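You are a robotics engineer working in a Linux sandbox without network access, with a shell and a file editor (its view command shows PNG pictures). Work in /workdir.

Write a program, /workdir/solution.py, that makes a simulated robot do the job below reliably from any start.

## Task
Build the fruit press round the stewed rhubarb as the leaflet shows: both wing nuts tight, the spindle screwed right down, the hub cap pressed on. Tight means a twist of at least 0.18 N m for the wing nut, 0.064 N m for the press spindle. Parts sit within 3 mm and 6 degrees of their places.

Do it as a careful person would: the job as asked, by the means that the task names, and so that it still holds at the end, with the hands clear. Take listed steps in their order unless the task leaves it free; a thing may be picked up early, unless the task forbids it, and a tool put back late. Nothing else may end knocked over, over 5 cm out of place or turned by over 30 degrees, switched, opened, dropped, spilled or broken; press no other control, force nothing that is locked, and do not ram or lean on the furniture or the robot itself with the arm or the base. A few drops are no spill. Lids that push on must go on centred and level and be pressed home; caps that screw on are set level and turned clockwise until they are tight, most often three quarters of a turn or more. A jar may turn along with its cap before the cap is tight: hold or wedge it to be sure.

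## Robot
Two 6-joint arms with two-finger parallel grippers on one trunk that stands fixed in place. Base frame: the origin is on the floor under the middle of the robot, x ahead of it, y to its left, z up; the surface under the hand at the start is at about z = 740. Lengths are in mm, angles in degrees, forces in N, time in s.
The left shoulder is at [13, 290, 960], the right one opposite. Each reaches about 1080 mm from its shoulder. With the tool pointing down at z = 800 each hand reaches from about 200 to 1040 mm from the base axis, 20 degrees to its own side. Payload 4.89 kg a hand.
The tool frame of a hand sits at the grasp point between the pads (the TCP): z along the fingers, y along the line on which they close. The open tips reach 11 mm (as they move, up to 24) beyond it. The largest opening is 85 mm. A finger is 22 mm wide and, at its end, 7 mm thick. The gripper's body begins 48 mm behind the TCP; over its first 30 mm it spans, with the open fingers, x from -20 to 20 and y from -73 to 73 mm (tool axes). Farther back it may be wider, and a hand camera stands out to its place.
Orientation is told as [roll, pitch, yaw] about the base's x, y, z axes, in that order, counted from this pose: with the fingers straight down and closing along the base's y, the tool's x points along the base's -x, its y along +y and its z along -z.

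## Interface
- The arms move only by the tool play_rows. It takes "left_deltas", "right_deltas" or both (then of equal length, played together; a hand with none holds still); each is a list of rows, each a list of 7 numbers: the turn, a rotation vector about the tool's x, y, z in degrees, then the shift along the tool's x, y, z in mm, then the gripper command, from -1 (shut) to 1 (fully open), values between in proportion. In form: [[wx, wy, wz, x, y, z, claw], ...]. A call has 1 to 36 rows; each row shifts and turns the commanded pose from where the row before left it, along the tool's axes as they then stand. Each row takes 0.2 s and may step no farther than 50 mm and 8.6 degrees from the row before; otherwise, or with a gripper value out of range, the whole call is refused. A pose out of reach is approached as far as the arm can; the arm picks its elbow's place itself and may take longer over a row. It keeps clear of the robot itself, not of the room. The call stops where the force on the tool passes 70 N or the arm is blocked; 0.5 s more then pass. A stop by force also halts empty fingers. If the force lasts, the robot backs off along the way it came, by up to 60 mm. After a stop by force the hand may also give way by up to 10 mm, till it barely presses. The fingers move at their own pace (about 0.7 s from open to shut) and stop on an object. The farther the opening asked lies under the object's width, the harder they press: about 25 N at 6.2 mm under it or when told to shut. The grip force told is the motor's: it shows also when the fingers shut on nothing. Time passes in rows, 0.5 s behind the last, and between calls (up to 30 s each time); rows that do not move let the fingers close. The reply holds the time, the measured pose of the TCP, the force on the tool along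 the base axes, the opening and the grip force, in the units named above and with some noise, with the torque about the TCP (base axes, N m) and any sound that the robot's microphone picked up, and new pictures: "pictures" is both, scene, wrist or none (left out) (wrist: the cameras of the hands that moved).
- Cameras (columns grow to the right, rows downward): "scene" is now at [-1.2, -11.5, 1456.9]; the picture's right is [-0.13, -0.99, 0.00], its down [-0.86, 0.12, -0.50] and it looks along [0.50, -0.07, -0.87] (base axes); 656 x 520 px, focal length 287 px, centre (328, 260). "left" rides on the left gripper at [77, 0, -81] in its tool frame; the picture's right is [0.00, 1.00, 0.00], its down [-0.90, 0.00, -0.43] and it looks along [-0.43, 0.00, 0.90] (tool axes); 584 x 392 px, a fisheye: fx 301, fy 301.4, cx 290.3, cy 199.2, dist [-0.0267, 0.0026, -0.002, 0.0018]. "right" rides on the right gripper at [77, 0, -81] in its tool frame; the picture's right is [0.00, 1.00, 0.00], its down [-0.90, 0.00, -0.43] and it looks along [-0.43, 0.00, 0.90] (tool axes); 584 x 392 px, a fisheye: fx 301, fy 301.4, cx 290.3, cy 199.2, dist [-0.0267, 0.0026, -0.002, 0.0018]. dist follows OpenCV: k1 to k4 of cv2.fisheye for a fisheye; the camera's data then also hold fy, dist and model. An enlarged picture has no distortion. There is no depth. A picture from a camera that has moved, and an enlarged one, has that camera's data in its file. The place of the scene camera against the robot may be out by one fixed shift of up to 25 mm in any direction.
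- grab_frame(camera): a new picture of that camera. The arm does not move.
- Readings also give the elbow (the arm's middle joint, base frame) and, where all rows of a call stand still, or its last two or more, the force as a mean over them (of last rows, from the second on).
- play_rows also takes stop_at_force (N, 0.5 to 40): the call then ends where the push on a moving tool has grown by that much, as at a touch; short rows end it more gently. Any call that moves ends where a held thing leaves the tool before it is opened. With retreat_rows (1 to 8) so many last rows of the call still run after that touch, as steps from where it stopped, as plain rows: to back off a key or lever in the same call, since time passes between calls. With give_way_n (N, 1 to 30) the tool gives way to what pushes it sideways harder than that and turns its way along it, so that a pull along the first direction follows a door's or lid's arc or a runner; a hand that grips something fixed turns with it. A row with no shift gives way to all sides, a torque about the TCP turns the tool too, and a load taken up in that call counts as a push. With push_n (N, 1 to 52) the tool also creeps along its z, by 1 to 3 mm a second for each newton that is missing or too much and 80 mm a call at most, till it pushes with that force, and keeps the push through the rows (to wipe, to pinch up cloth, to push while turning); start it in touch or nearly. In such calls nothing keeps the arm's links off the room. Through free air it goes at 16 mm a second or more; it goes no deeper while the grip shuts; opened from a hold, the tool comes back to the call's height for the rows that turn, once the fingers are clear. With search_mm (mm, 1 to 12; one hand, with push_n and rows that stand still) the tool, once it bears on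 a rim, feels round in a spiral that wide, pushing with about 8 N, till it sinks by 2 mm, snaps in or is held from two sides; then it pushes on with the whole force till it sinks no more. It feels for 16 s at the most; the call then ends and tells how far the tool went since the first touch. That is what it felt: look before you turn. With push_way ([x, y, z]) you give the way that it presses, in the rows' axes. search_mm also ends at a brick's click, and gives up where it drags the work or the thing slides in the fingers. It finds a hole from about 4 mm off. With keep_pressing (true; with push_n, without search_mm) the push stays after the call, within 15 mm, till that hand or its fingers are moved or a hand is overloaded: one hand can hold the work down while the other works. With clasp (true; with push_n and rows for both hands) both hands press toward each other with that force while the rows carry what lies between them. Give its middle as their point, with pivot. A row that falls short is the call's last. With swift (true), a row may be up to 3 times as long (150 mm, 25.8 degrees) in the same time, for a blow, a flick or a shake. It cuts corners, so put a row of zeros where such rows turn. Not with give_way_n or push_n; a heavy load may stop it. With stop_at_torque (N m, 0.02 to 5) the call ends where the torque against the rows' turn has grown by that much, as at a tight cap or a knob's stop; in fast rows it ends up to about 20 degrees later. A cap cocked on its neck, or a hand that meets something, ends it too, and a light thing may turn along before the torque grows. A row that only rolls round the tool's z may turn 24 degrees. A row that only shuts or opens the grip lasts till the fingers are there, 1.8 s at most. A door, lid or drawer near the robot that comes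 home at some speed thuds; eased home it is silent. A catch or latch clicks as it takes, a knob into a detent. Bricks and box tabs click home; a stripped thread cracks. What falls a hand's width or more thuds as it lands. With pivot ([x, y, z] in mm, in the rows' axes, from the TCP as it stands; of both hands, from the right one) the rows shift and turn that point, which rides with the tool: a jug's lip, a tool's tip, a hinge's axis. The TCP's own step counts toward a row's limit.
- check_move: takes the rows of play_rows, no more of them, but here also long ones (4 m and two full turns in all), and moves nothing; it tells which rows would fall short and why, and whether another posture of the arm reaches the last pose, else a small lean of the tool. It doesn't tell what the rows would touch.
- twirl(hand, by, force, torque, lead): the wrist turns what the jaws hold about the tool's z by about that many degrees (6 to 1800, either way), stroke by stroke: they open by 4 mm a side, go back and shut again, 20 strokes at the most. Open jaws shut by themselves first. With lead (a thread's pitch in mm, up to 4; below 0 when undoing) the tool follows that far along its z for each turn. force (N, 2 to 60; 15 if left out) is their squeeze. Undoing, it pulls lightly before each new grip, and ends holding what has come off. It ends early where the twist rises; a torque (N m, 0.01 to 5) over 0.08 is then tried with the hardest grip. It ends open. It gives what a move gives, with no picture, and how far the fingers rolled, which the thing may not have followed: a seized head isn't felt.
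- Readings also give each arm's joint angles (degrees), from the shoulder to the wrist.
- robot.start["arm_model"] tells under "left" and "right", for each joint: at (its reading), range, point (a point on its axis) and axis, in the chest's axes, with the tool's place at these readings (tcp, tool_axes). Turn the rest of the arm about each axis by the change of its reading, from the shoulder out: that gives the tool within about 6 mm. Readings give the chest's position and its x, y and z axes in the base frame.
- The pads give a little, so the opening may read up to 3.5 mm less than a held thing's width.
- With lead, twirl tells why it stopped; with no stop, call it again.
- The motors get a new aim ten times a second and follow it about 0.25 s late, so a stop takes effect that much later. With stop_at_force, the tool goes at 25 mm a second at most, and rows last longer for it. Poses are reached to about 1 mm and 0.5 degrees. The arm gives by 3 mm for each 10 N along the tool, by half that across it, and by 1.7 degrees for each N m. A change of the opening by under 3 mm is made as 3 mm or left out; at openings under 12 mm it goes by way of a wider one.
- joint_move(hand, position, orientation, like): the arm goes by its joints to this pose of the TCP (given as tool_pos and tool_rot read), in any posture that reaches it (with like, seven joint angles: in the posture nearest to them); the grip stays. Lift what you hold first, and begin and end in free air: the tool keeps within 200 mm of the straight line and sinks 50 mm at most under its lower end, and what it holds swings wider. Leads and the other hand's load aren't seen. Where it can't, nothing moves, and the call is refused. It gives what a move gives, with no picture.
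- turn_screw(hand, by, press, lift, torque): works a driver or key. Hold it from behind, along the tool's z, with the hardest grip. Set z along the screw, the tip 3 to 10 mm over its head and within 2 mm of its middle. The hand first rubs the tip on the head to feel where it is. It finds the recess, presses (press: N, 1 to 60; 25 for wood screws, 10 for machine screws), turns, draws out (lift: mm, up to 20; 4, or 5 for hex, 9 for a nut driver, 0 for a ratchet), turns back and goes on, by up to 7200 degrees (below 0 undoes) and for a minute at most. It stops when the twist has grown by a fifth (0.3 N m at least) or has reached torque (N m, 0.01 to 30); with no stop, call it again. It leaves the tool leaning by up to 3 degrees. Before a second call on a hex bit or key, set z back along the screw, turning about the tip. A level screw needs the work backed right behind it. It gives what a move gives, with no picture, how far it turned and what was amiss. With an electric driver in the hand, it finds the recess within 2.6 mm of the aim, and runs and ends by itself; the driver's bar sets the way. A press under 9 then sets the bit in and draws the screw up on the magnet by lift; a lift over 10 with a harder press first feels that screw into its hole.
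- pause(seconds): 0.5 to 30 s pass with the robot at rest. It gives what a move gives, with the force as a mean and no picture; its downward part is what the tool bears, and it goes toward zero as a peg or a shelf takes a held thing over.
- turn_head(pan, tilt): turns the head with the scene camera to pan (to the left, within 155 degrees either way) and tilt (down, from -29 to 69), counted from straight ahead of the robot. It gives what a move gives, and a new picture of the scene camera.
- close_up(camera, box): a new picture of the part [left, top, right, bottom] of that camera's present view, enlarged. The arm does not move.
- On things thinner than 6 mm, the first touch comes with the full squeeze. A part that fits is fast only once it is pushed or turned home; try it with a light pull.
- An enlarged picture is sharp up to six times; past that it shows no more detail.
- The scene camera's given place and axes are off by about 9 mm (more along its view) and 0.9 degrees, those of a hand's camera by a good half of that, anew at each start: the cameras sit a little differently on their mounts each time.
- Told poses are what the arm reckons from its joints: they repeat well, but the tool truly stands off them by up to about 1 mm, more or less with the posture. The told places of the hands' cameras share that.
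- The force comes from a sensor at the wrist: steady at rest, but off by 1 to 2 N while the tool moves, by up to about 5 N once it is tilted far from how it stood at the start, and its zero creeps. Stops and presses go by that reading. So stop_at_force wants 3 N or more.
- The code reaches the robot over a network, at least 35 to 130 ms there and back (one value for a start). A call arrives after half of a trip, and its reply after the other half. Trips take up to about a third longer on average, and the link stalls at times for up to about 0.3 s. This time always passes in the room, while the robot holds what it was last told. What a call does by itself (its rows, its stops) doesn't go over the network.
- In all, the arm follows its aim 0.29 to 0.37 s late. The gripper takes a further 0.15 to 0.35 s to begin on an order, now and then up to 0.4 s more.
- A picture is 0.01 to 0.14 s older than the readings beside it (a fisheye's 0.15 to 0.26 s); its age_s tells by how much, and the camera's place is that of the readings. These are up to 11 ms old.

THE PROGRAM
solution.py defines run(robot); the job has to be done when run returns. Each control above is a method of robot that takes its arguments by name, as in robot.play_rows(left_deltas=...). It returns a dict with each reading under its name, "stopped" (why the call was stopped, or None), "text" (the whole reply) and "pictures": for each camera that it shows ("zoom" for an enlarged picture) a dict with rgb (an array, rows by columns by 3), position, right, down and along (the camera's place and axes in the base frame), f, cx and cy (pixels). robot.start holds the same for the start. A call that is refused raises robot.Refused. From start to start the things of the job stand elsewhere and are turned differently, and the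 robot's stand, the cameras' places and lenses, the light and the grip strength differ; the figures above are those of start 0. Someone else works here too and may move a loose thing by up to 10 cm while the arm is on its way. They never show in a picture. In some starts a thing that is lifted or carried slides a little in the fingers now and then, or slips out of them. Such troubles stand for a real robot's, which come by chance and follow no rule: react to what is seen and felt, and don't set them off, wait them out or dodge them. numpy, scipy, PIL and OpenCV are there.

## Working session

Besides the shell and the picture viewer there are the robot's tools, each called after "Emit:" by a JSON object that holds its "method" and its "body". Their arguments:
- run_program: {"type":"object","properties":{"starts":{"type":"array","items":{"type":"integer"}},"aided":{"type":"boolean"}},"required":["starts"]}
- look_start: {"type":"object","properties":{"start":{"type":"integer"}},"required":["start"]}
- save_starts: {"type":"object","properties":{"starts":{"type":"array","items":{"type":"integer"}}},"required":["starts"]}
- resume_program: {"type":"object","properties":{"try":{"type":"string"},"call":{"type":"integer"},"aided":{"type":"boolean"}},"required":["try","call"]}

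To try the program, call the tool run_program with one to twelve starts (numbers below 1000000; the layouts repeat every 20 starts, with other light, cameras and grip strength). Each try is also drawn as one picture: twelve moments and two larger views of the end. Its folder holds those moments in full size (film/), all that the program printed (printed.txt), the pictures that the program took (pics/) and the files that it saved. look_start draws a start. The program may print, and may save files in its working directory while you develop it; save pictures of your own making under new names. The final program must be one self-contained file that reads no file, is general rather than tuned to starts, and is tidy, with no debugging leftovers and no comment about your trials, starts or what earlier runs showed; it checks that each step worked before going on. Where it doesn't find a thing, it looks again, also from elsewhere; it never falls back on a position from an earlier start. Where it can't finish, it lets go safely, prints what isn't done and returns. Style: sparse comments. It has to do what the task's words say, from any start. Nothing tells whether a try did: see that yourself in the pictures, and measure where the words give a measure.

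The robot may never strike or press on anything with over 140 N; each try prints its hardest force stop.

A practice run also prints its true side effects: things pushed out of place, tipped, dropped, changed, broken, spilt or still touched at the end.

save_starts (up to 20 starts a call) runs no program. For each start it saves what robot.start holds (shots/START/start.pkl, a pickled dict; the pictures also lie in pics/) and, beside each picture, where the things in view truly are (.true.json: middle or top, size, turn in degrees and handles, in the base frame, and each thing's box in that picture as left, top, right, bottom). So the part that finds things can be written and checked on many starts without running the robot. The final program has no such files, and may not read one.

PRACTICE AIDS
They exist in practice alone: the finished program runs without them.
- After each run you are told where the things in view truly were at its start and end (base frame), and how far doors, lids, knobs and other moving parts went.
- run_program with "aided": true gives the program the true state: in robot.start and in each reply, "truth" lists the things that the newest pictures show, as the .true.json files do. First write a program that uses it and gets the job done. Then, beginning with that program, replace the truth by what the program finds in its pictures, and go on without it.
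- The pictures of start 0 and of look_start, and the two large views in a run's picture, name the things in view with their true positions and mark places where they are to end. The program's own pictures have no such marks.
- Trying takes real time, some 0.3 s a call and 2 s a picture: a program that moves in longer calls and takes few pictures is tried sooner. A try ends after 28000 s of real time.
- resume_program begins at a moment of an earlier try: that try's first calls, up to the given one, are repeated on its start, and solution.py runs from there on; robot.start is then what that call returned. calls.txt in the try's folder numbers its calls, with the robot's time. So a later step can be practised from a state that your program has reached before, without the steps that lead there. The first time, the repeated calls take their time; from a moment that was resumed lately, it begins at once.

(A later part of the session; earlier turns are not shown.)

```bash
cd /workdir && cat src/30_vision.py src/35_detect.py src/36_scene.py src/40_bench.py
```

```text
# ---------------------------------------------------------------- seeing

class View:
    """A picture, with the (shape, pose) pairs that may hide things in it. The mount applies on every use."""

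    def __init__(self, picture, tool, mount, gripper=()):
        self.rgb = picture['rgb']
        self.image = cv2.GaussianBlur(self.rgb.astype(np.float32), (0, 0), 0.9)
        self.tool, self.mount, self.gripper, self.blockers = tool, mount, list(gripper), []
        u, _, vt = np.linalg.svd(np.c_[picture['right'], picture['down'], picture['along']])
        self.in_tool = inv(tool) @ pose(picture['position'], u @ vt)
        self.f = np.array([picture['f'], picture.get('fy', picture['f'])])
        self.centre = np.array([picture['cx'], picture['cy']]) - 0.5
        self.dist = picture['dist'] if picture.get('model') == 'fisheye' else None
        self.size = np.array(self.rgb.shape[1::-1])

    @property
    def frame(self):
        return self.tool @ self.mount @ self.in_tool

    @property
    def eye(self):
        return self.frame[:3, 3]

    def project(self, P):
        c = apply(inv(self.frame), P)
        if self.dist is None:
            return self.centre + self.f * c[..., :2] / c[..., 2:].clip(1e-3)
        r = np.linalg.norm(c[..., :2], axis=-1, keepdims=True).clip(1e-9)
        theta = np.arctan2(r, c[..., 2:])
        bent = theta * (1 + sum(k * theta ** (2 * i + 2) for i, k in enumerate(self.dist)))
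        return self.centre + self.f * c[..., :2] / r * bent

    def scale(self, p):
        """Pixels to a millimetre at the point p."""
        return self.f[0] / np.linalg.norm(p - self.eye)

    def shows(self, P, margin=3):
        uv = self.project(P)
        seen = np.all((uv > margin) & (uv < self.size - 1 - margin), 1)
        for shape, T in self.gripper + self.blockers:
            back = inv(T)
            seen[seen] = ~shape.hides(apply(back, P[seen]), apply(back, self.eye))
        return seen

    def sample(self, uv, image=None):
        uv = np.asarray(uv, np.float32)
        grid = uv if uv.ndim == 3 else uv[None]
        image = self.image if image is None else image
        out = cv2.remap(image, grid[..., 0], grid[..., 1], cv2.INTER_LINEAR, borderMode=cv2.BORDER_REPLICATE)
        return out if uv.ndim == 3 else out[0]

    def outline(self, shape, T):
        """Visible edge points, their pixels, normals, and the pixels moved along these for each mm."""
        P, tangent = shape.edges(apply(inv(T), self.eye))
        P, tangent = apply(T, P), tangent @ T[:3, :3].T
        uv = self.project(P)
        slope = np.stack([self.project(P + 0.1 * e) - uv for e in np.eye(3)], -1) / 0.1
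        along = np.einsum('nij,nj->ni', slope, tangent)
        keep = self.shows(P) & (np.linalg.norm(along, axis=1) > 0.25 * self.scale(T[:3, 3]))
        normal = unit(along[keep][:, ::-1] * [1, -1])
        return P[keep], uv[keep], normal, slope[keep]

    def edge_offsets(self, uv, normal, reach):
        """How far along each normal the likeliest edge lies, and how clear it is (0 to 1)."""
        step = max(1.0, reach / 10)
        n = int(np.ceil(reach / step)) + 2
        s = np.arange(-n, n + 1) * step
        along = normal[:, ::-1] * [1, -1]
        line = uv[:, None] + s[None, :, None] * normal[:, None]
        profile = np.mean([self.sample(line + k * along[:, None]) for k in (-3, -1.5, 0, 1.5, 3)], 0)
        level = profile.mean(2)
        rise = np.linalg.norm(profile[:, 2:] - profile[:, :-2], axis=2) / (level[:, 1:-1] + 40)
        left, mid, right = rise[:, :-2], rise[:, 1:-1], rise[:, 2:]
        clear = ((mid - 0.025) / (mid + 0.06)).clip(0) * (mid >= left) * (mid > right)
        best = np.argmax(clear * np.exp(-0.5 * (s[2:-2] / (0.7 * reach)) ** 2), 1)
        i = np.arange(len(uv))
        a, b, c = left[i, best], mid[i, best], right[i, best]
        between = (0.5 * (a - c) / np.minimum(a - 2 * b + c, -1e-9)).clip(-0.5, 0.5)
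        return s[2:-2][best] + step * between, clear[i, best]


def among(views, things):
    for view in views:
        view.blockers = [(thing.shape, thing.T) for thing in things]
    return views


def nudged(T, d, centre):
    """T shifted by d[:3] and turned by d[3:] (radians) about a centre."""
    R = from_rotvec(np.degrees(d[3:]))
    return pose(centre + d[:3] + R @ (T[:3, 3] - centre), R @ T[:3, :3])


def edge_terms(view, shape, T, reach):
    """Edge points, mm of edge shift for each mm of their motion, the shifts seen, and weights."""
    P, uv, normal, slope = view.outline(shape, T)
    if len(P) == 0:
        return np.zeros((0, 3)), np.zeros((0, 3)), np.zeros(0), np.zeros(0)
    scale = view.scale(apply(T, shape.middle))
    offset, clear = view.edge_offsets(uv, normal, max(2.0, reach * scale))
    return P, np.einsum('ni,nij->nj', normal, slope) / scale, offset / scale, clear


def robust_step(J, miss, weight, stiffness, strain, reach):
    """Least squares with Cauchy weights, under springs that are already strained."""
    d = np.zeros(J.shape[1])
    for k in range(5):
        width = reach * (0.6, 0.4, 0.3, 0.25, 0.25)[k]
        w = weight / (1 + ((miss - J @ d) / width) ** 2)
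        d = np.linalg.solve(J.T @ (J * w[:, None]) + stiffness, J.T @ (w * miss) - stiffness @ strain)
    return d


def fit(views, shape, T, slack, reaches=(2.5, 1.6, 1.0, 0.7), axes=np.eye(3), anchor=None):
    """Refines a pose on the edges: (support, pose). slack: the shifts (mm) and turns it may take on the axes."""
    anchor = T if anchor is None else anchor
    frame = np.kron(np.eye(2), axes)
    stiffness = frame @ np.diag(np.r_[slack[:3], np.radians(slack[3:])] ** -2.0) @ frame.T
    for reach in reaches:
        centre = apply(T, shape.middle)
        P, pull, miss, weight = map(np.concatenate, zip(*[edge_terms(v, shape, T, reach) for v in views]))
        strain = np.r_[centre - apply(anchor, shape.middle), np.radians(rotvec(T[:3, :3] @ anchor[:3, :3].T))]
        J = np.c_[pull, np.cross(P - centre, pull)]
        T = nudged(T, robust_step(J, miss, weight, stiffness, strain, reach), centre)
    return support(views, shape, T), T


def best_of(scored):
    return max(scored, key=lambda pair: pair[0])


def support(views, shape, T, within=0.5):
    """The share of the visible edges that the pictures bear out."""
    hits = []
    for view in views:
        near = max(within, 1.0 / view.scale(T[:3, 3]))
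        _, _, miss, clear = edge_terms(view, shape, T, near * 1.3)
        hits.append((np.abs(miss) < near) * (clear * 3).clip(0, 1))
    hits = np.concatenate(hits)
    return hits.sum() / max(len(hits), 25)


def search(view, shape, poses, shifts, blur):
    """The best of the poses under each of the shifts (rows of mm), by the edges met; blur in mm."""
    sigma = max(1.0, blur * view.scale(poses[0][:3, 3]))
    image = cv2.GaussianBlur(view.image, (0, 0), sigma)
    gain = sigma / (image.mean(2, keepdims=True) + 40) / 8
    gx, gy = cv2.Sobel(image, -1, 1, 0) * gain, cv2.Sobel(image, -1, 0, 1) * gain
    tensor = np.dstack([(gx * gx).sum(2), 2 * (gx * gy).sum(2), (gy * gy).sum(2)])
    found = []
    for T in poses:
        _, uv, normal, slope = (a[::max(1, len(a) // 250)] for a in view.outline(shape, T))
        if len(uv) < 10:
            continue
        t = view.sample(uv[None] + np.einsum('nij,sj->sni', slope, shifts), tensor)
        nx, ny = normal.T
        across = t[..., 0] * nx * nx + t[..., 1] * nx * ny + t[..., 2] * ny * ny
        strength = np.sqrt((2.5 * across - 1.5 * (t[..., 0] + t[..., 2])).clip(0))
        score = (strength / (strength + 0.04)).mean(1)
        found.append((score.max(), shifted(T, shifts[score.argmax()])))
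    return sorted(found, key=lambda f: -f[0])


def grid(reach, step, a=(1, 0, 0), b=(0, 1, 0)):
    s = np.arange(-reach, reach + 1e-6, step)
    return np.array([i * np.asarray(a, float) + j * np.asarray(b, float) for i in s for j in s])


def calibrate(mount, sights, reaches=(2.5, 1.6, 1.0, 0.7, 0.6)):
    """Fits a camera's mount, in place, together with the level things [shape, pose, views] it saw."""
    n = len(sights)
    slack = np.r_[np.tile([50, 50, 20, 0.002, 0.002, 1], n), [6, 6, 6], [0.012] * 3]
    for reach in reaches:
        rows = []
        for i, (shape, T, views) in enumerate(sights):
            for view in views:
                P, pull, miss, weight = edge_terms(view, shape, T, reach)
                J = np.zeros((len(P), 6 * n + 6))
                J[:, 6 * i:6 * i + 6] = np.c_[pull, np.cross(P - T[:3, 3], pull)]
                local, lever = pull @ view.tool[:3, :3], apply(inv(view.tool), P) - LENS
                J[:, -6:] = -np.c_[local, np.cross(lever, local)]
                rows.append((J, miss, weight))
        strain = np.zeros(6 * n + 6)
        strain[-6:] = np.r_[apply(mount, LENS) - LENS, np.radians(rotvec(mount[:3, :3]))]
        for i, (_, T, _) in enumerate(sights):
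            strain[6 * i + 3:6 * i + 6] = np.cross(UP, T[:3, 2])
        d = robust_step(*map(np.concatenate, zip(*rows)), np.diag(slack ** -2.0), strain, reach)
        mount[:] = nudged(mount, d[-6:], LENS)
        for i, sight in enumerate(sights):
            sight[1] = nudged(sight[1], d[6 * i:6 * i + 6], sight[1][:3, 3])


MAT_COLOUR = np.array([83.0, 98.0, 120.0])
OPEN = (-999, 999)
COLOURS = {
    'red': ((-20, 11), (0.45, 2), (30, 999)), 'brown': ((5, 27), (0.22, 0.7), (30, 150)),
    'wood': ((21, 39), (0.35, 2), (70, 999)), 'warm': ((-25, 39), (0.25, 2), (30, 999)),
    'gold': ((37, 80), (0.25, 2), (30, 999)), 'black': (OPEN, (-1, 0.24), (-99, 84)),
    'blue': ((-170, -120), (0.18, 2), (30, 999)), 'grey': (OPEN, (-1, 0.19), (55, 999)), 'mirror': (OPEN, (-1, 0.3), (45, 999))}


def band(x, low, high, soft):
    return (np.minimum(x - low, high - x) / soft + 0.5).clip(0, 1)


def colour_map(view, colour):
    """How well each pixel has that colour, with the blue mat as the white balance."""
    image = view.image
    blue = image[(image[..., 2] > 1.2 * image[..., 0]) & (image[..., 2] > 35)]
    reference = np.median(blue, 0) if len(blue) > 0.03 * image[..., 0].size else MAT_COLOUR
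    h, s, v = cv2.split(cv2.cvtColor((image * MAT_COLOUR / reference).astype(np.float32), cv2.COLOR_RGB2HSV))
    hue, saturation, value = COLOURS[colour]
    match = band(wrap(h), *hue, 6) * band(s, *saturation, 0.1) * band(v, *value, 24)
    if colour == 'mirror':
        width = int(40 * view.scale(view.eye * [1, 1, 0] + TABLE_HEIGHT * UP)) * 2 + 1
        surround = cv2.medianBlur(view.rgb, min(width, 255)).astype(np.float32)
        change = np.log((image + 10) / (surround + 10))
        match *= (5 * np.ptp(change, axis=2) + 2 * np.abs(change.mean(2)) - 0.3).clip(0, 1)
    return match.astype(np.float32)


def template(kind, R, cell):
    """A kernel that weighs the part's outline from above against a strip round it."""
    n = int(kind.shape.reach / cell) + 5
    x, y = np.mgrid[-n:n + 1, -n:n + 1] * cell
    P = np.c_[x.ravel(), y.ravel(), np.full(x.size, -kind.shape.reach)] @ R + kind.shape.middle
    inside = kind.shape.hides(P, kind.shape.middle + 1e4 * R[2]).reshape(x.shape).astype(np.uint8)
    strip = cv2.dilate(inside, np.ones((9, 9))) - cv2.dilate(inside, np.ones((3, 3)))
    return (inside / inside.sum() - strip / strip.sum()).astype(np.float32)


def blobs(views, kind, rest, low, high, z, count):
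    """Places between low and high where the colour has the part's outline: (score, orientation, xy)."""
    cell = max(2.0, kind.shape.reach / 35)
    x, y = np.mgrid[low[0]:high[0]:cell, low[1]:high[1]:cell]
    P = np.c_[x.ravel(), y.ravel(), np.full(x.size, z)]
    total, weight = np.zeros(len(P)), np.full(len(P), 1e-6)
    for view in views:
        seen = cv2.erode(view.shows(P).reshape(x.shape).astype(np.uint8), np.ones((3, 3))).ravel() > 0
        if seen.any():
            steep = unit(view.eye - P[seen])[:, 2] ** 6
            uv = view.project(P).reshape(*x.shape, 2)
            total[seen] += steep * view.sample(uv, colour_map(view, kind.colour)).ravel()[seen]
            weight[seen] += steep
    chart = (total / weight).reshape(x.shape).astype(np.float32)
    turns = kind.turns(rest, min(20, 600 / kind.shape.reach))
    scores = np.array([cv2.filter2D(chart, -1, template(kind, R, cell)) for R in turns])
    best, found = scores.max(0), []
    while len(found) < count and best.max() > 0.12:
        i = np.unravel_index(best.argmax(), best.shape)
        found.append((best[i], turns[scores[:, i[0], i[1]].argmax()], np.array([x[i], y[i]])))
        best[np.hypot(x - x[i], y - y[i]) < max(12, 0.5 * kind.shape.reach)] = 0
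    return found


def sharpest(views, p):
    """The views that show the point, the steepest and nearest first."""
    return sorted((v for v in views if v.shows(p[None], 10)[0]),
                  key=lambda v: -v.scale(p) * unit(v.eye - p)[2] ** 2)


def settle(views, kind, T, reach, turn):
    """Searches round a rough pose on the edges, then fits it: (support, pose)."""
    shape, middle = kind.shape, apply(T, kind.shape.middle)
    views = (sharpest(views, middle) or views)[:3]
    if tilt_of(T) < 20 and kind.period <= 60:
        turn = kind.period / 2
    yaws = np.arange(-turn, turn + 1, min(4.0, 150 / shape.reach))
    poses = [turned(T, a, middle) for a in yaws]
    found = search(views[0], shape, poses, grid(reach, reach / 8), reach / 12)
    if not found:
        return 0.0, T
    T = found[0][1]
    starts, ray = [T], unit(views[0].eye - middle)
    for view in views[1:2]:
        if angle_between(view.eye - middle, ray) > 15:
            starts += [f[1] for f in search(view, shape, [T], np.arange(-12, 12.1, 0.75)[:, None] * ray, 0.6)]
    return best_of([fit(views, shape, T, np.array([3, 3, 3, 3, 3, 4.0]), (3, 2, 1.5, 1)) for T in starts])


def detect(views, kind, low, high, level, ground, count=1):
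    """Likely poses of a part between low and high, the best first: (score, pose)."""
    found = []
    for rest in kind.rests:
        height = apply(kind.resting(rest, np.zeros(2), 0), kind.shape.cloud)[:, 2].max()
        z = level + max(10, 0.7 * height)
        for match, R, xy in blobs(views, kind, rest, low, high, z, count + 3):
            T = kind.resting(R, xy, ground(xy))
            ends = [0] if abs(R[2, 2]) > 0.9 or kind.reversible else [0, 180]
            for start in [turned(T, a, apply(T, kind.shape.cloud.mean(0))) for a in ends]:
                share, T = settle(views, kind, start, 12, 9)
                found.append((share * np.sqrt(match), T))
    return sorted(found, key=lambda f: -f[0])


def find_base(view):
    """The base in a picture of the scene camera, whose height is known only roughly: (support, pose)."""
    level = TABLE_HEIGHT + MAT_THICKNESS
    fits = [(0.0, None)]
    for _, R, xy in blobs([view], BASE, UPRIGHT, (180, -600), (1100, 600), level + PLATE_TOP, 2):
        T = BASE.resting(R if R[0, 1] > 0 else rot('z', 180) @ R, xy, level)
        ray = unit(view.eye - T[:3, 3])
        poses = [shifted(T @ spun(a), d * ray) for a in range(-6, 7, 2) for d in range(-45, 46, 15)]
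        fits += [fit([view], BASE.shape, T, np.array([20, 20, 20, 0.1, 0.1, 5]), (8, 6, 4, 3))
                 for _, T in search(view, BASE.shape, poses, grid(24, 2), 2)[:3]]
    return best_of(fits)


def find_mat(view, base):
    middle = base[:2, 3]
    found = blobs([view], MAT, UPRIGHT, middle - 600, middle + 600, base[2, 3], 1)
    if not found:
        return 0.0, None
    _, R, xy = found[0]
    T = pose((*xy, base[2, 3]), R if R[0, 1] > 0 else rot('z', 180) @ R)
    T = search(view, MAT.shape, [T @ spun(a) for a in (-1, 0, 1)], grid(15, 3), 3)[0][1]
    return fit([view], MAT.shape, T, np.array([10, 10, 2, 0.3, 0.3, 3]), (8, 6, 4))


def find_leaflet(view, mat):
    poses = [mat @ flat(x, y, -MAT_THICKNESS, a)
             for x in range(-250, 251, 50) for y in (200, 250, 300) for a in range(-30, 31, 3)]
    return best_of([fit([view], LEAFLET.shape, T, np.array([20, 20, 1, 0.3, 0.3, 5]), (10, 8, 6, 4))
                    for _, T in search(view, LEAFLET.shape, poses, grid(24, 3), 3)[:5]])


# ---------------------------------------------------------------- the bench

class Trouble(Exception):
    """Something went wrong that a new look may mend."""


def slab(x, y, z, T=np.eye(4)):
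    return Thing(Kind('room', None, Shape([box(x, y, *z)])), T)


def clearance(points, radii, things):
    """For each set of spheres (n, m, 3), the gap to the nearest of the things, up to 50 mm."""
    gaps = np.full(points.shape[:2], 50.0)
    radii = np.broadcast_to(radii, gaps.shape)
    for thing in things:
        corners = apply(thing.T, thing.shape.corners)
        outside = np.maximum(corners.min(0) - points, points - corners.max(0)).max(-1)
        near = outside - radii < gaps.min(1, keepdims=True)
        if near.any():
            gaps[near] = np.minimum(gaps[near], thing.distance(points[near]) - radii[near])
    return gaps.min(1)


class Bench:
    """What is known of the table and of the things on it."""

    def __init__(self):
        self.floor = [slab((-300, 1500), (-1500, 1500), (0, TABLE_HEIGHT))]
        self.room = [slab((-300, 165), (-650, 650), (0, 785))]
        self.unseen = [slab((165, 1500), (-1500, 1500), (0, 990))]
        self.things = []
        self.base = self.mat = None

    @property
    def level(self):
        return self.mat.T[2, 3]

    def all_of(self, kind):
        return [thing for thing in self.things if thing.kind is kind]

    def others(self, *left_out):
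        return [thing for thing in self.things if thing not in left_out]

    def obstacles(self, *left_out):
        return self.others(*left_out) + self.room + self.unseen

    def ground(self, xy):
        """The height of what a loose part would rest on there."""
        line = np.c_[np.tile(xy, (220, 1)), self.level + np.arange(-20, 200)]
        carriers = self.floor + [thing for thing in self.things if thing.fitted or thing.kind is REST]
        return line[np.min([thing.distance(line) for thing in carriers], 0) < 0.5, 2].max()

    def free_spots(self, thing, count=6):
        """Places on the mat with room for the thing and the hand, roomy and near ones first."""
        local, limit = grid(400, 25), MAT.shape.corners.max(0)[:2] - thing.shape.reach - 10
        spots = apply(self.mat.T, local[np.all(np.abs(local[:, :2]) < limit, 1)])
        room = clearance(spots[:, None] + 5 * UP, thing.shape.reach, self.obstacles(thing))
        cramped = sum((380 - np.linalg.norm((spots - arm_base(hand))[:, :2], axis=1)).clip(0) for hand in SIDE)
        cost = np.linalg.norm(spots - thing.middle, axis=1) + 3 * cramped - 6 * room
        return [spots[i] for i in np.argsort(cost) if room[i] > 12][:count]
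```

```bash
cd /workdir && cat src/50_arm.py src/55_plan.py
```

```text
# ---------------------------------------------------------------- moving

OPEN_WIDE, SHUT = 85, 0
TRANSIT_GAP = 22


def rows_along(path, opening, step=48.0, turn=8.3):
    """Rows that lead from the first of the poses through the others."""
    rows = []
    for A, B in zip(path, path[1:]):
        D = inv(A) @ B
        spin, shift = rotvec(D[:3, :3]), D[:3, 3]
        n = int(np.ceil(max(1, np.linalg.norm(shift) / step, np.linalg.norm(spin) / turn)))
        rows += [[*spin / n, *shift @ from_rotvec(spin * i / n) / n, claw(opening)] for i in range(n)]
    return rows


def claw(opening):
    return np.clip(opening / 42.5 - 1, -1, 1)


def by_joints(hand, A, B, step, turn):
    """Poses from A to B on the way that turns all joints evenly."""
    a, b = solve_arm(hand, np.array([A, B]))[0]
    n = 4
    for _ in range(2):
        path = [tool_pose(hand, a + (b - a) * i / n) for i in range(n + 1)]
        longest = np.max([apart(*leg) for leg in zip(path, path[1:])], 0)
        n = int(np.ceil(n * max(longest[0] / step, longest[1] / turn, 1e-3)))
    return [tool_pose(hand, a + (b - a) * i / n) for i in range(1, n + 1)]


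def viewpoint(p, distance, yaw, tilt):
    """The tool's pose from which its camera looks at p, that many degrees from straight down."""
    R = rot('z', yaw) @ rot('y', angle_between(GAZE, UP) - tilt) @ DOWN
    return pose(p - R @ (distance * GAZE + LENS), R)


class Arm:
    def __init__(self, robot, hand, bench):
        self.robot, self.hand, self.bench = robot, hand, bench
        self.read(robot.start)
        self.aim, self.opening = self.tool, OPEN_WIDE
        self.mount = np.eye(4)
        self.camera = View(robot.start['pictures'][hand], self.tool, self.mount)
        self.base = None
        self.held = self.hold = self.width = None

    def read(self, reply):
        turn = Rotation.from_euler('xyz', reply[f'{self.hand}_tool_rot'], degrees=True)
        self.tool = pose(reply[f'{self.hand}_tool_pos'], turn.as_matrix() @ DOWN)
        self.gap = reply[f'{self.hand}_finger_gap']
        self.force = np.array(reply[f'{self.hand}_ft_force'])
        self.twist = -np.array(reply[f'{self.hand}_torque']) @ self.tool[:3, 2]

    def play(self, rows, **options):
        """Plays the rows and tells whether a stop that was asked for ended them."""
        for i in range(0, len(rows), 36):
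            deltas = np.array(rows[i:i + 36], float).tolist()
            reply = self.robot.play_rows(**{f'{self.hand}_deltas': deltas}, **options)
            self.read(reply)
            if reply['stopped']:
                if options and 'limit' not in reply['stopped']:
                    return True
                self.aim = self.tool
                raise Trouble(reply['stopped'])
        return False

    def still(self, count):
        return [[0] * 6 + [claw(self.opening)]] * count

    def drive(self, rows, goal):
        self.play(rows + self.still(2))
        distance, angle = apart(self.tool, goal)
        if distance > 6 or angle > 3:
            self.aim = self.tool
            raise Trouble('the arm fell short')
        self.aim = goal

    def glide(self, goal, step=14.0):
        self.drive(rows_along([self.aim, goal], self.opening, step), goal)

    def trim(self, goal):
        """A short move in free air that also takes out what the last one missed."""
        self.aim = self.tool
        self.glide(goal)

    def touch(self, T, force, step=4.0):
        """Goes straight toward T until it bears on something; tells how far short it ended."""
        way = unit(T[:3, 3] - self.aim[:3, 3])
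        stopped = self.play(rows_along([self.aim, T], self.opening, step), stop_at_force=force)
        short = (T[:3, 3] - self.tool[:3, 3]) @ way
        self.aim = shifted(T, -short * way) if stopped else T
        return short

    def grip(self, opening):
        self.opening = opening
        self.play(self.still(1))

    def rest(self, seconds=0.5):
        self.read(self.robot.pause(seconds=seconds))

    def look(self, p, size):
        """An enlarged picture of a field that wide round the point p."""
        camera = self.camera
        camera.tool = self.tool
        middle, half = camera.project(p), size * camera.scale(p) / 2
        frame = np.r_[np.maximum(middle - half, 0), np.minimum(middle + half, camera.size)]
        if np.any(frame[2:] - frame[:2] < 20):
            raise Trouble('the camera is turned away')
        picture = self.robot.close_up(camera=self.hand, box=frame.tolist())['pictures']['zoom']
        return View(picture, self.tool, self.mount, [(fingers(round(self.gap)), self.tool)])

    def gaps(self, T, opening, things):
        """The gap between the arm and the things at each of the tool's poses."""
        return clearance(*arm_spheres(self.hand, T, opening), things)

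    def travel(self, T):
        """How far the joints are from each of the tool's poses."""
        q = solve_arm(self.hand, np.concatenate([self.aim[None], T]))[0]
        return np.abs(q[1:] - q[0]) @ (1, 1, 1, 0.7, 0.7, 0.4)

    def least_gap(self, path, opening):
        T = np.array(path)
        if not within_reach(self.hand, T, 3).all():
            return -np.inf
        things = self.bench.obstacles(self.held) + self.bench.floor
        gap = self.gaps(T, opening, things).min()
        return min(gap, clearance(spread(T @ self.hold, self.held.shape.cloud), 0, things).min()) if self.held else gap

    def exits(self, T, opening):
        """Poses above or behind T that a straight move reaches without coming nearer to anything."""
        start = self.least_gap([T], opening)
        found = [(T, 0.0, start)]
        for way in [UP] if T[2, 2] < -0.98 else [UP, -T[:3, 2]]:
            for length in range(20, 341, 20):
                far = shifted(T, length * way)
                gap = self.least_gap([shifted(far, -10 * way), far], opening)
                if gap <= min(start - 1.5, 8):
                    break
                if gap > TRANSIT_GAP:
                    found.append((far, length, gap))
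        return found

    def routes(self, goal, opening):
        """Clear ways to the goal, the shortest first, as the poses where the sweep begins and ends."""
        pairs = itertools.product(self.exits(self.aim, self.gap), self.exits(goal, opening))
        pairs = sorted(pairs, key=lambda p: p[0][1] + p[1][1] + 1.5 * apart(p[0][0], p[1][0])[0])
        for (A, _, first), (B, _, last) in pairs:
            distance, angle = apart(A, B)
            needed = min(first - 1.5, last - 1.5, TRANSIT_GAP) if distance + 3 * angle < 90 else TRANSIT_GAP
            if min(first, last) > needed > 0 and all(
                    self.least_gap(by_joints(self.hand, A, B, *steps), width) > needed
                    for steps in ((70, 25), (14, 6)) for width in {self.gap, opening}):
                yield A, B

    def allows(self, path):
        rows = rows_along([self.aim, *path], self.opening, 1e4, 1e4)
        reply = self.robot.check_move(**{f'{self.hand}_deltas': np.array(rows, float).tolist()})
        return 'short' not in reply['text']

    def move(self, goal, opening=None, onward=(), pace=1.0):
        """Goes to the goal round what is known, provided that the onward poses can be reached from there."""
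        for A, B in itertools.islice(self.routes(goal, opening or self.gap), 3):
            if self.allows([A, *by_joints(self.hand, A, B, 120, 30), goal, *onward]):
                rows = rows_along([self.aim, A, A], self.opening, 48 * pace)
                sweep = by_joints(self.hand, A, B, 44 * pace, 7.5 * pace)
                near = goal + (B - goal) * min(1, 45 / max(apart(B, goal)[0], 1))
                waits = max(1, 5 - len(sweep)) if opening not in (None, self.opening) else 1
                self.opening = opening or self.opening
                rows += rows_along([A, *sweep, *[B] * waits, near], self.opening, 48 * pace)
                self.drive(rows + rows_along([near, goal], self.opening, 15), goal)
                return True
        return False

    def visit(self, p, distance, tilts, yaws=range(-180, 180, 20), seen=None):
        """Brings the camera to look at p at one of the tilts, from a side where the thing seen is not hidden."""
        choices = list(itertools.product((0, 40, 90), yaws, range(len(tilts))))
        T = np.array([viewpoint(p, distance + more, yaw, tilts[k]) for more, yaw, k in choices])
        cost = self.travel(T) + [2.5 * more + 80 * k for more, _, k in choices]
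        usable = np.flatnonzero(within_reach(self.hand, T))
        usable = usable[self.gaps(T[usable], OPEN_WIDE, self.bench.obstacles() + self.bench.floor) > TRANSIT_GAP + 2]
        usable = usable[np.argsort(cost[usable])][:40]
        if seen:
            points = apply(seen.T, seen.shape.corners[::3] + 0.5 * UP)
            for i in usable:
                hidden = [other.shape.hides(apply(inv(other.T), points), apply(inv(other.T) @ T[i], LENS))
                          for other in self.bench.others(seen)]
                cost[i] += 500 * np.any(hidden, 0).mean()
        if not any(self.move(T[i], OPEN_WIDE) for i in usable[np.argsort(cost[usable])][:8]):
            raise Trouble('there is no place to look from')

    def park(self):
        s = SIDE[self.hand]
        home = pose((380, 700 * s, 1100), rot('z', 45 * s) @ DOWN)
        if apart(self.aim, home)[0] > 10 and not self.move(home):
            raise Trouble(f'the {self.hand} arm has no way out')


# ---------------------------------------------------------------- the leaflet's steps, and grips for them

SPARE = 9.5
FIRST_TURN = 295


class Thread:
    """seat: the part's height when right down; torque: what it is tightened to."""

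    def __init__(self, pitch, seat, torque, pinch, sweep, stroke):
        self.pitch, self.seat, self.torque = pitch, seat, torque
        self.pinch, self.sweep, self.stroke = pinch, sweep, stroke


class Step:
    """Where a part is let go, in the base's frame. entry: the height over that at which it meets its guide."""

    def __init__(self, kind, place, entry, push=12.0, thread=None):
        self.kind, self.place, self.entry, self.push, self.thread = kind, place, entry, push, thread

    def miss(self, T, base):
        """How far a part at T stands aside from its place, above it, and turned from it."""
        kind, local = self.kind, inv(base @ self.place) @ T
        off = apply(local, kind.shape.middle) - kind.shape.middle
        turn = abs(wrap(yaw_of(local), kind.period)) if kind.period and not self.thread else 0
        return np.hypot(off[0], off[1]), off[2], np.hypot(tilt_of(local), turn)


NUT_THREAD = Thread(1.25, 173, 0.27, Pinch((0, 0, 8), [90], 16.5, [4]), 52, 180)
SPINDLE_THREAD = Thread(3, 138, 0.11, SPINDLE.pinches[0], 42, 300)
ENDS = (-1, 1)
STEPS = [
    Step(PAN, flat(0, 0, PLATE_TOP), 10),
    Step(BASKET, flat(0, 0, PAN_FLOOR), 22),
    *[Step(BOARD, flat(0, 0, RHUBARB, yaw), 32) for yaw in (0, 180)],
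    *[Step(BLOCK, flat(end * BLOCK_OFFSET, 0, 104, 90), 2, 6) for end in ENDS],
    Step(PAD, flat(0, 0, 124), 2, 6),
    *[Step(COLLAR, flat(end * POST, 0, SHOULDER), STUD_TOP - SHOULDER) for end in ENDS],
    Step(BEAM, flat(0, 0, 150), STUD_TOP - 150, 15),
    *[Step(WASHER, flat(end * POST, 0, 170), STUD_TOP - 170) for end in ENDS],
    *[Step(NUT, flat(end * POST, 0, 180.5), 2, 6, NUT_THREAD) for end in ENDS],
    Step(SPINDLE, flat(0, 0, 156), 15, 6, SPINDLE_THREAD),
    Step(WHEEL, flat(0, 0, 202), 33),
    Step(CAP, flat(0, 0, 224), 11, 20),
]


class Grasp:
    def __init__(self, pinch, facing, lean=0, depth=None):
        self.pinch, self.facing, self.lean = pinch, facing, lean
        self.depth = pinch.depths[0] if depth is None else depth
        self.cost = pinch.cost + lean ** 2 / 12 + 15 * (pinch.depths[0] - self.depth)

    def at(self, T):
        """The tool's pose on a part at T. On a part that lies, the pads close level."""
        across, down = T[:3, :2] @ arc(1, self.facing)[0], -T[:3, 2]
        if tilt_of(T) > 25:
            across, down = unit(across * [1, 1, 0]), -UP
        R = np.c_[np.cross(across, down), across, down] @ rot('y', self.lean)
        return backed(pose(apply(T, self.pinch.middle), R), reach_of_tips(self.pinch.width) - self.depth)


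class Place:
    """Poses, equally good, in which a part may be let go."""

    def __init__(self, poses, entry, push, step=None):
        self.poses, self.entry, self.push, self.step = np.array(poses), entry, push, step


def working_cost(arm, T, width, rise, things):
    """What speaks against gripping or letting go at each of the tool's poses; inf where it can't be done."""
    stages = [(T, width), (T, width + SPARE), (backed(T, 18), width + SPARE), (backed(T, 40), width + SPARE),
              (shifted(T, rise / 2 * UP), width), (shifted(T, rise * UP), width)]
    fine = np.all([within_reach(arm.hand, stage) for stage, _ in stages[1:]], 0)
    gaps = np.full(len(T), 50.0)
    for stage, opening in stages:
        gaps[fine] = np.minimum(gaps[fine], arm.gaps(stage[fine], opening, things))
        fine[fine] = (gaps[fine] > 1.5) & (arm.gaps(stage[fine], opening, arm.bench.floor) > -0.6)
    tilt = np.degrees(np.arccos(np.clip(-T[:, 2, 2], -1, 1)))
    return np.where(fine, 5 * (10 - gaps).clip(0) + tilt ** 2 / 24 + 0.15 * arm.travel(T), np.inf)


def grasps(arm, thing):
    """The grasps that the arm has room for: (cost, grasp)."""
    found = []
    for pinch in thing.kind.pinches:
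        facings = [a + back for a in pinch.headings for back in (0, 180)]
        slope = np.abs(arc(1, facings) @ thing.T[2, :2])
        if tilt_of(thing.T) > 25:
            facings = [a for a, s in zip(facings, slope) if s < min(slope.min() + 0.01, 0.8)]
        options = [Grasp(pinch, facing, lean, depth) for facing in facings for depth in pinch.depths
                   for lean in {*pinch.leans, *np.negative(pinch.leans)}]
        if options:
            T = np.array([grasp.at(thing.T) for grasp in options])
            cost = working_cost(arm, T, pinch.width, 30, arm.bench.obstacles(thing))
            for i in np.flatnonzero(np.isfinite(cost)):
                if arm.gaps(np.array([T[i], backed(T[i], 15)]), pinch.width + SPARE, [thing]).min() > 0.5:
                    found.append((cost[i] + options[i].cost, options[i]))
    return found


def own_places(arm, thing, step, hold):
    T = arm.base @ step.place
    if not step.thread:
        return [Place(step.kind.likenesses(T), step.entry, step.push, step)]
    if hold[2, 2] > -0.99:
        return []
    poses = np.array([T @ spun(a) for a in range(0, 360, 10)])
    fine = np.all([within_reach(arm.hand, poses @ spun(-a) @ inv(hold)) for a in np.linspace(0, FIRST_TURN, 21)], 0)
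    return [Place(poses[fine], step.entry, step.push, step)] if fine.any() else []


def upright_places(arm, thing, step, hold):
    """Ways to stand a part up; one that rights itself may be set down a little aslant."""
    if thing.kind is SPINDLE:
        return [Place(SPINDLE.likenesses(flat(*stand.T[:2, 3], stand.bottom)), 34, 5)
                for stand in arm.bench.all_of(STAND)]
    down = inv(hold)[:3, 2]
    slants = (13, 26) if len(thing.kind.rests) > 1 and abs(down[2]) < 0.7 else ()
    return [free_place(arm.bench, thing, R) for R in [UPRIGHT] + [rot(np.cross(down, -UP), a) for a in slants]]


def plain_places(arm, thing, step, hold):
    return [free_place(arm.bench, thing, thing.T[:3, :3])]


def free_place(bench, thing, R):
    laid = np.array([thing.kind.resting(rot('z', a) @ R, np.zeros(2), 0) for a in range(0, 360, 30)])
    return Place([T for spot in bench.free_spots(thing) for T in shifted(laid, spot)], 2, 4)


RANKS = (own_places, upright_places, plain_places)


def best_place(arm, thing, step, hold, width, ranks):
    """The first place of those ranks that the arm can serve, and the tool's best pose for it."""
    for place in (place for rank in ranks for place in rank(arm, thing, step, hold) if len(place.poses)):
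        T = place.poses @ inv(hold)
        cost = working_cost(arm, shifted(T, 2.5 * UP), width, place.entry + 15, arm.bench.obstacles(thing))
        if np.isfinite(cost.min()):
            return place, T[cost.argmin()]
    return None, None


def plans(arms, thing, step):
    """Grasps that lead on, as (arm, grasp): first those that serve the part's own place, and the first arm's."""
    options = [(cost + 150 * i, arm, grasp, inv(grasp.at(thing.T)) @ thing.T)
               for i, arm in enumerate(arms) for cost, grasp in grasps(arm, thing)]

    def with_slant(option):
        along = option[3][2, 2]
        return option[0] + np.degrees(np.arccos(min(1, abs(along) if thing.kind.reversible else -along))) ** 2 / 24

    for rank in RANKS:
        order = sorted(options, key=with_slant if rank is own_places else lambda option: option[0])
        usable = [option for option in order if rank is plain_places or not option[2].pinch.rough]
        for _, arm, grasp, hold in usable[:80]:
            if best_place(arm, thing, step, hold, grasp.pinch.width, [rank])[0]:
                yield arm, grasp
```

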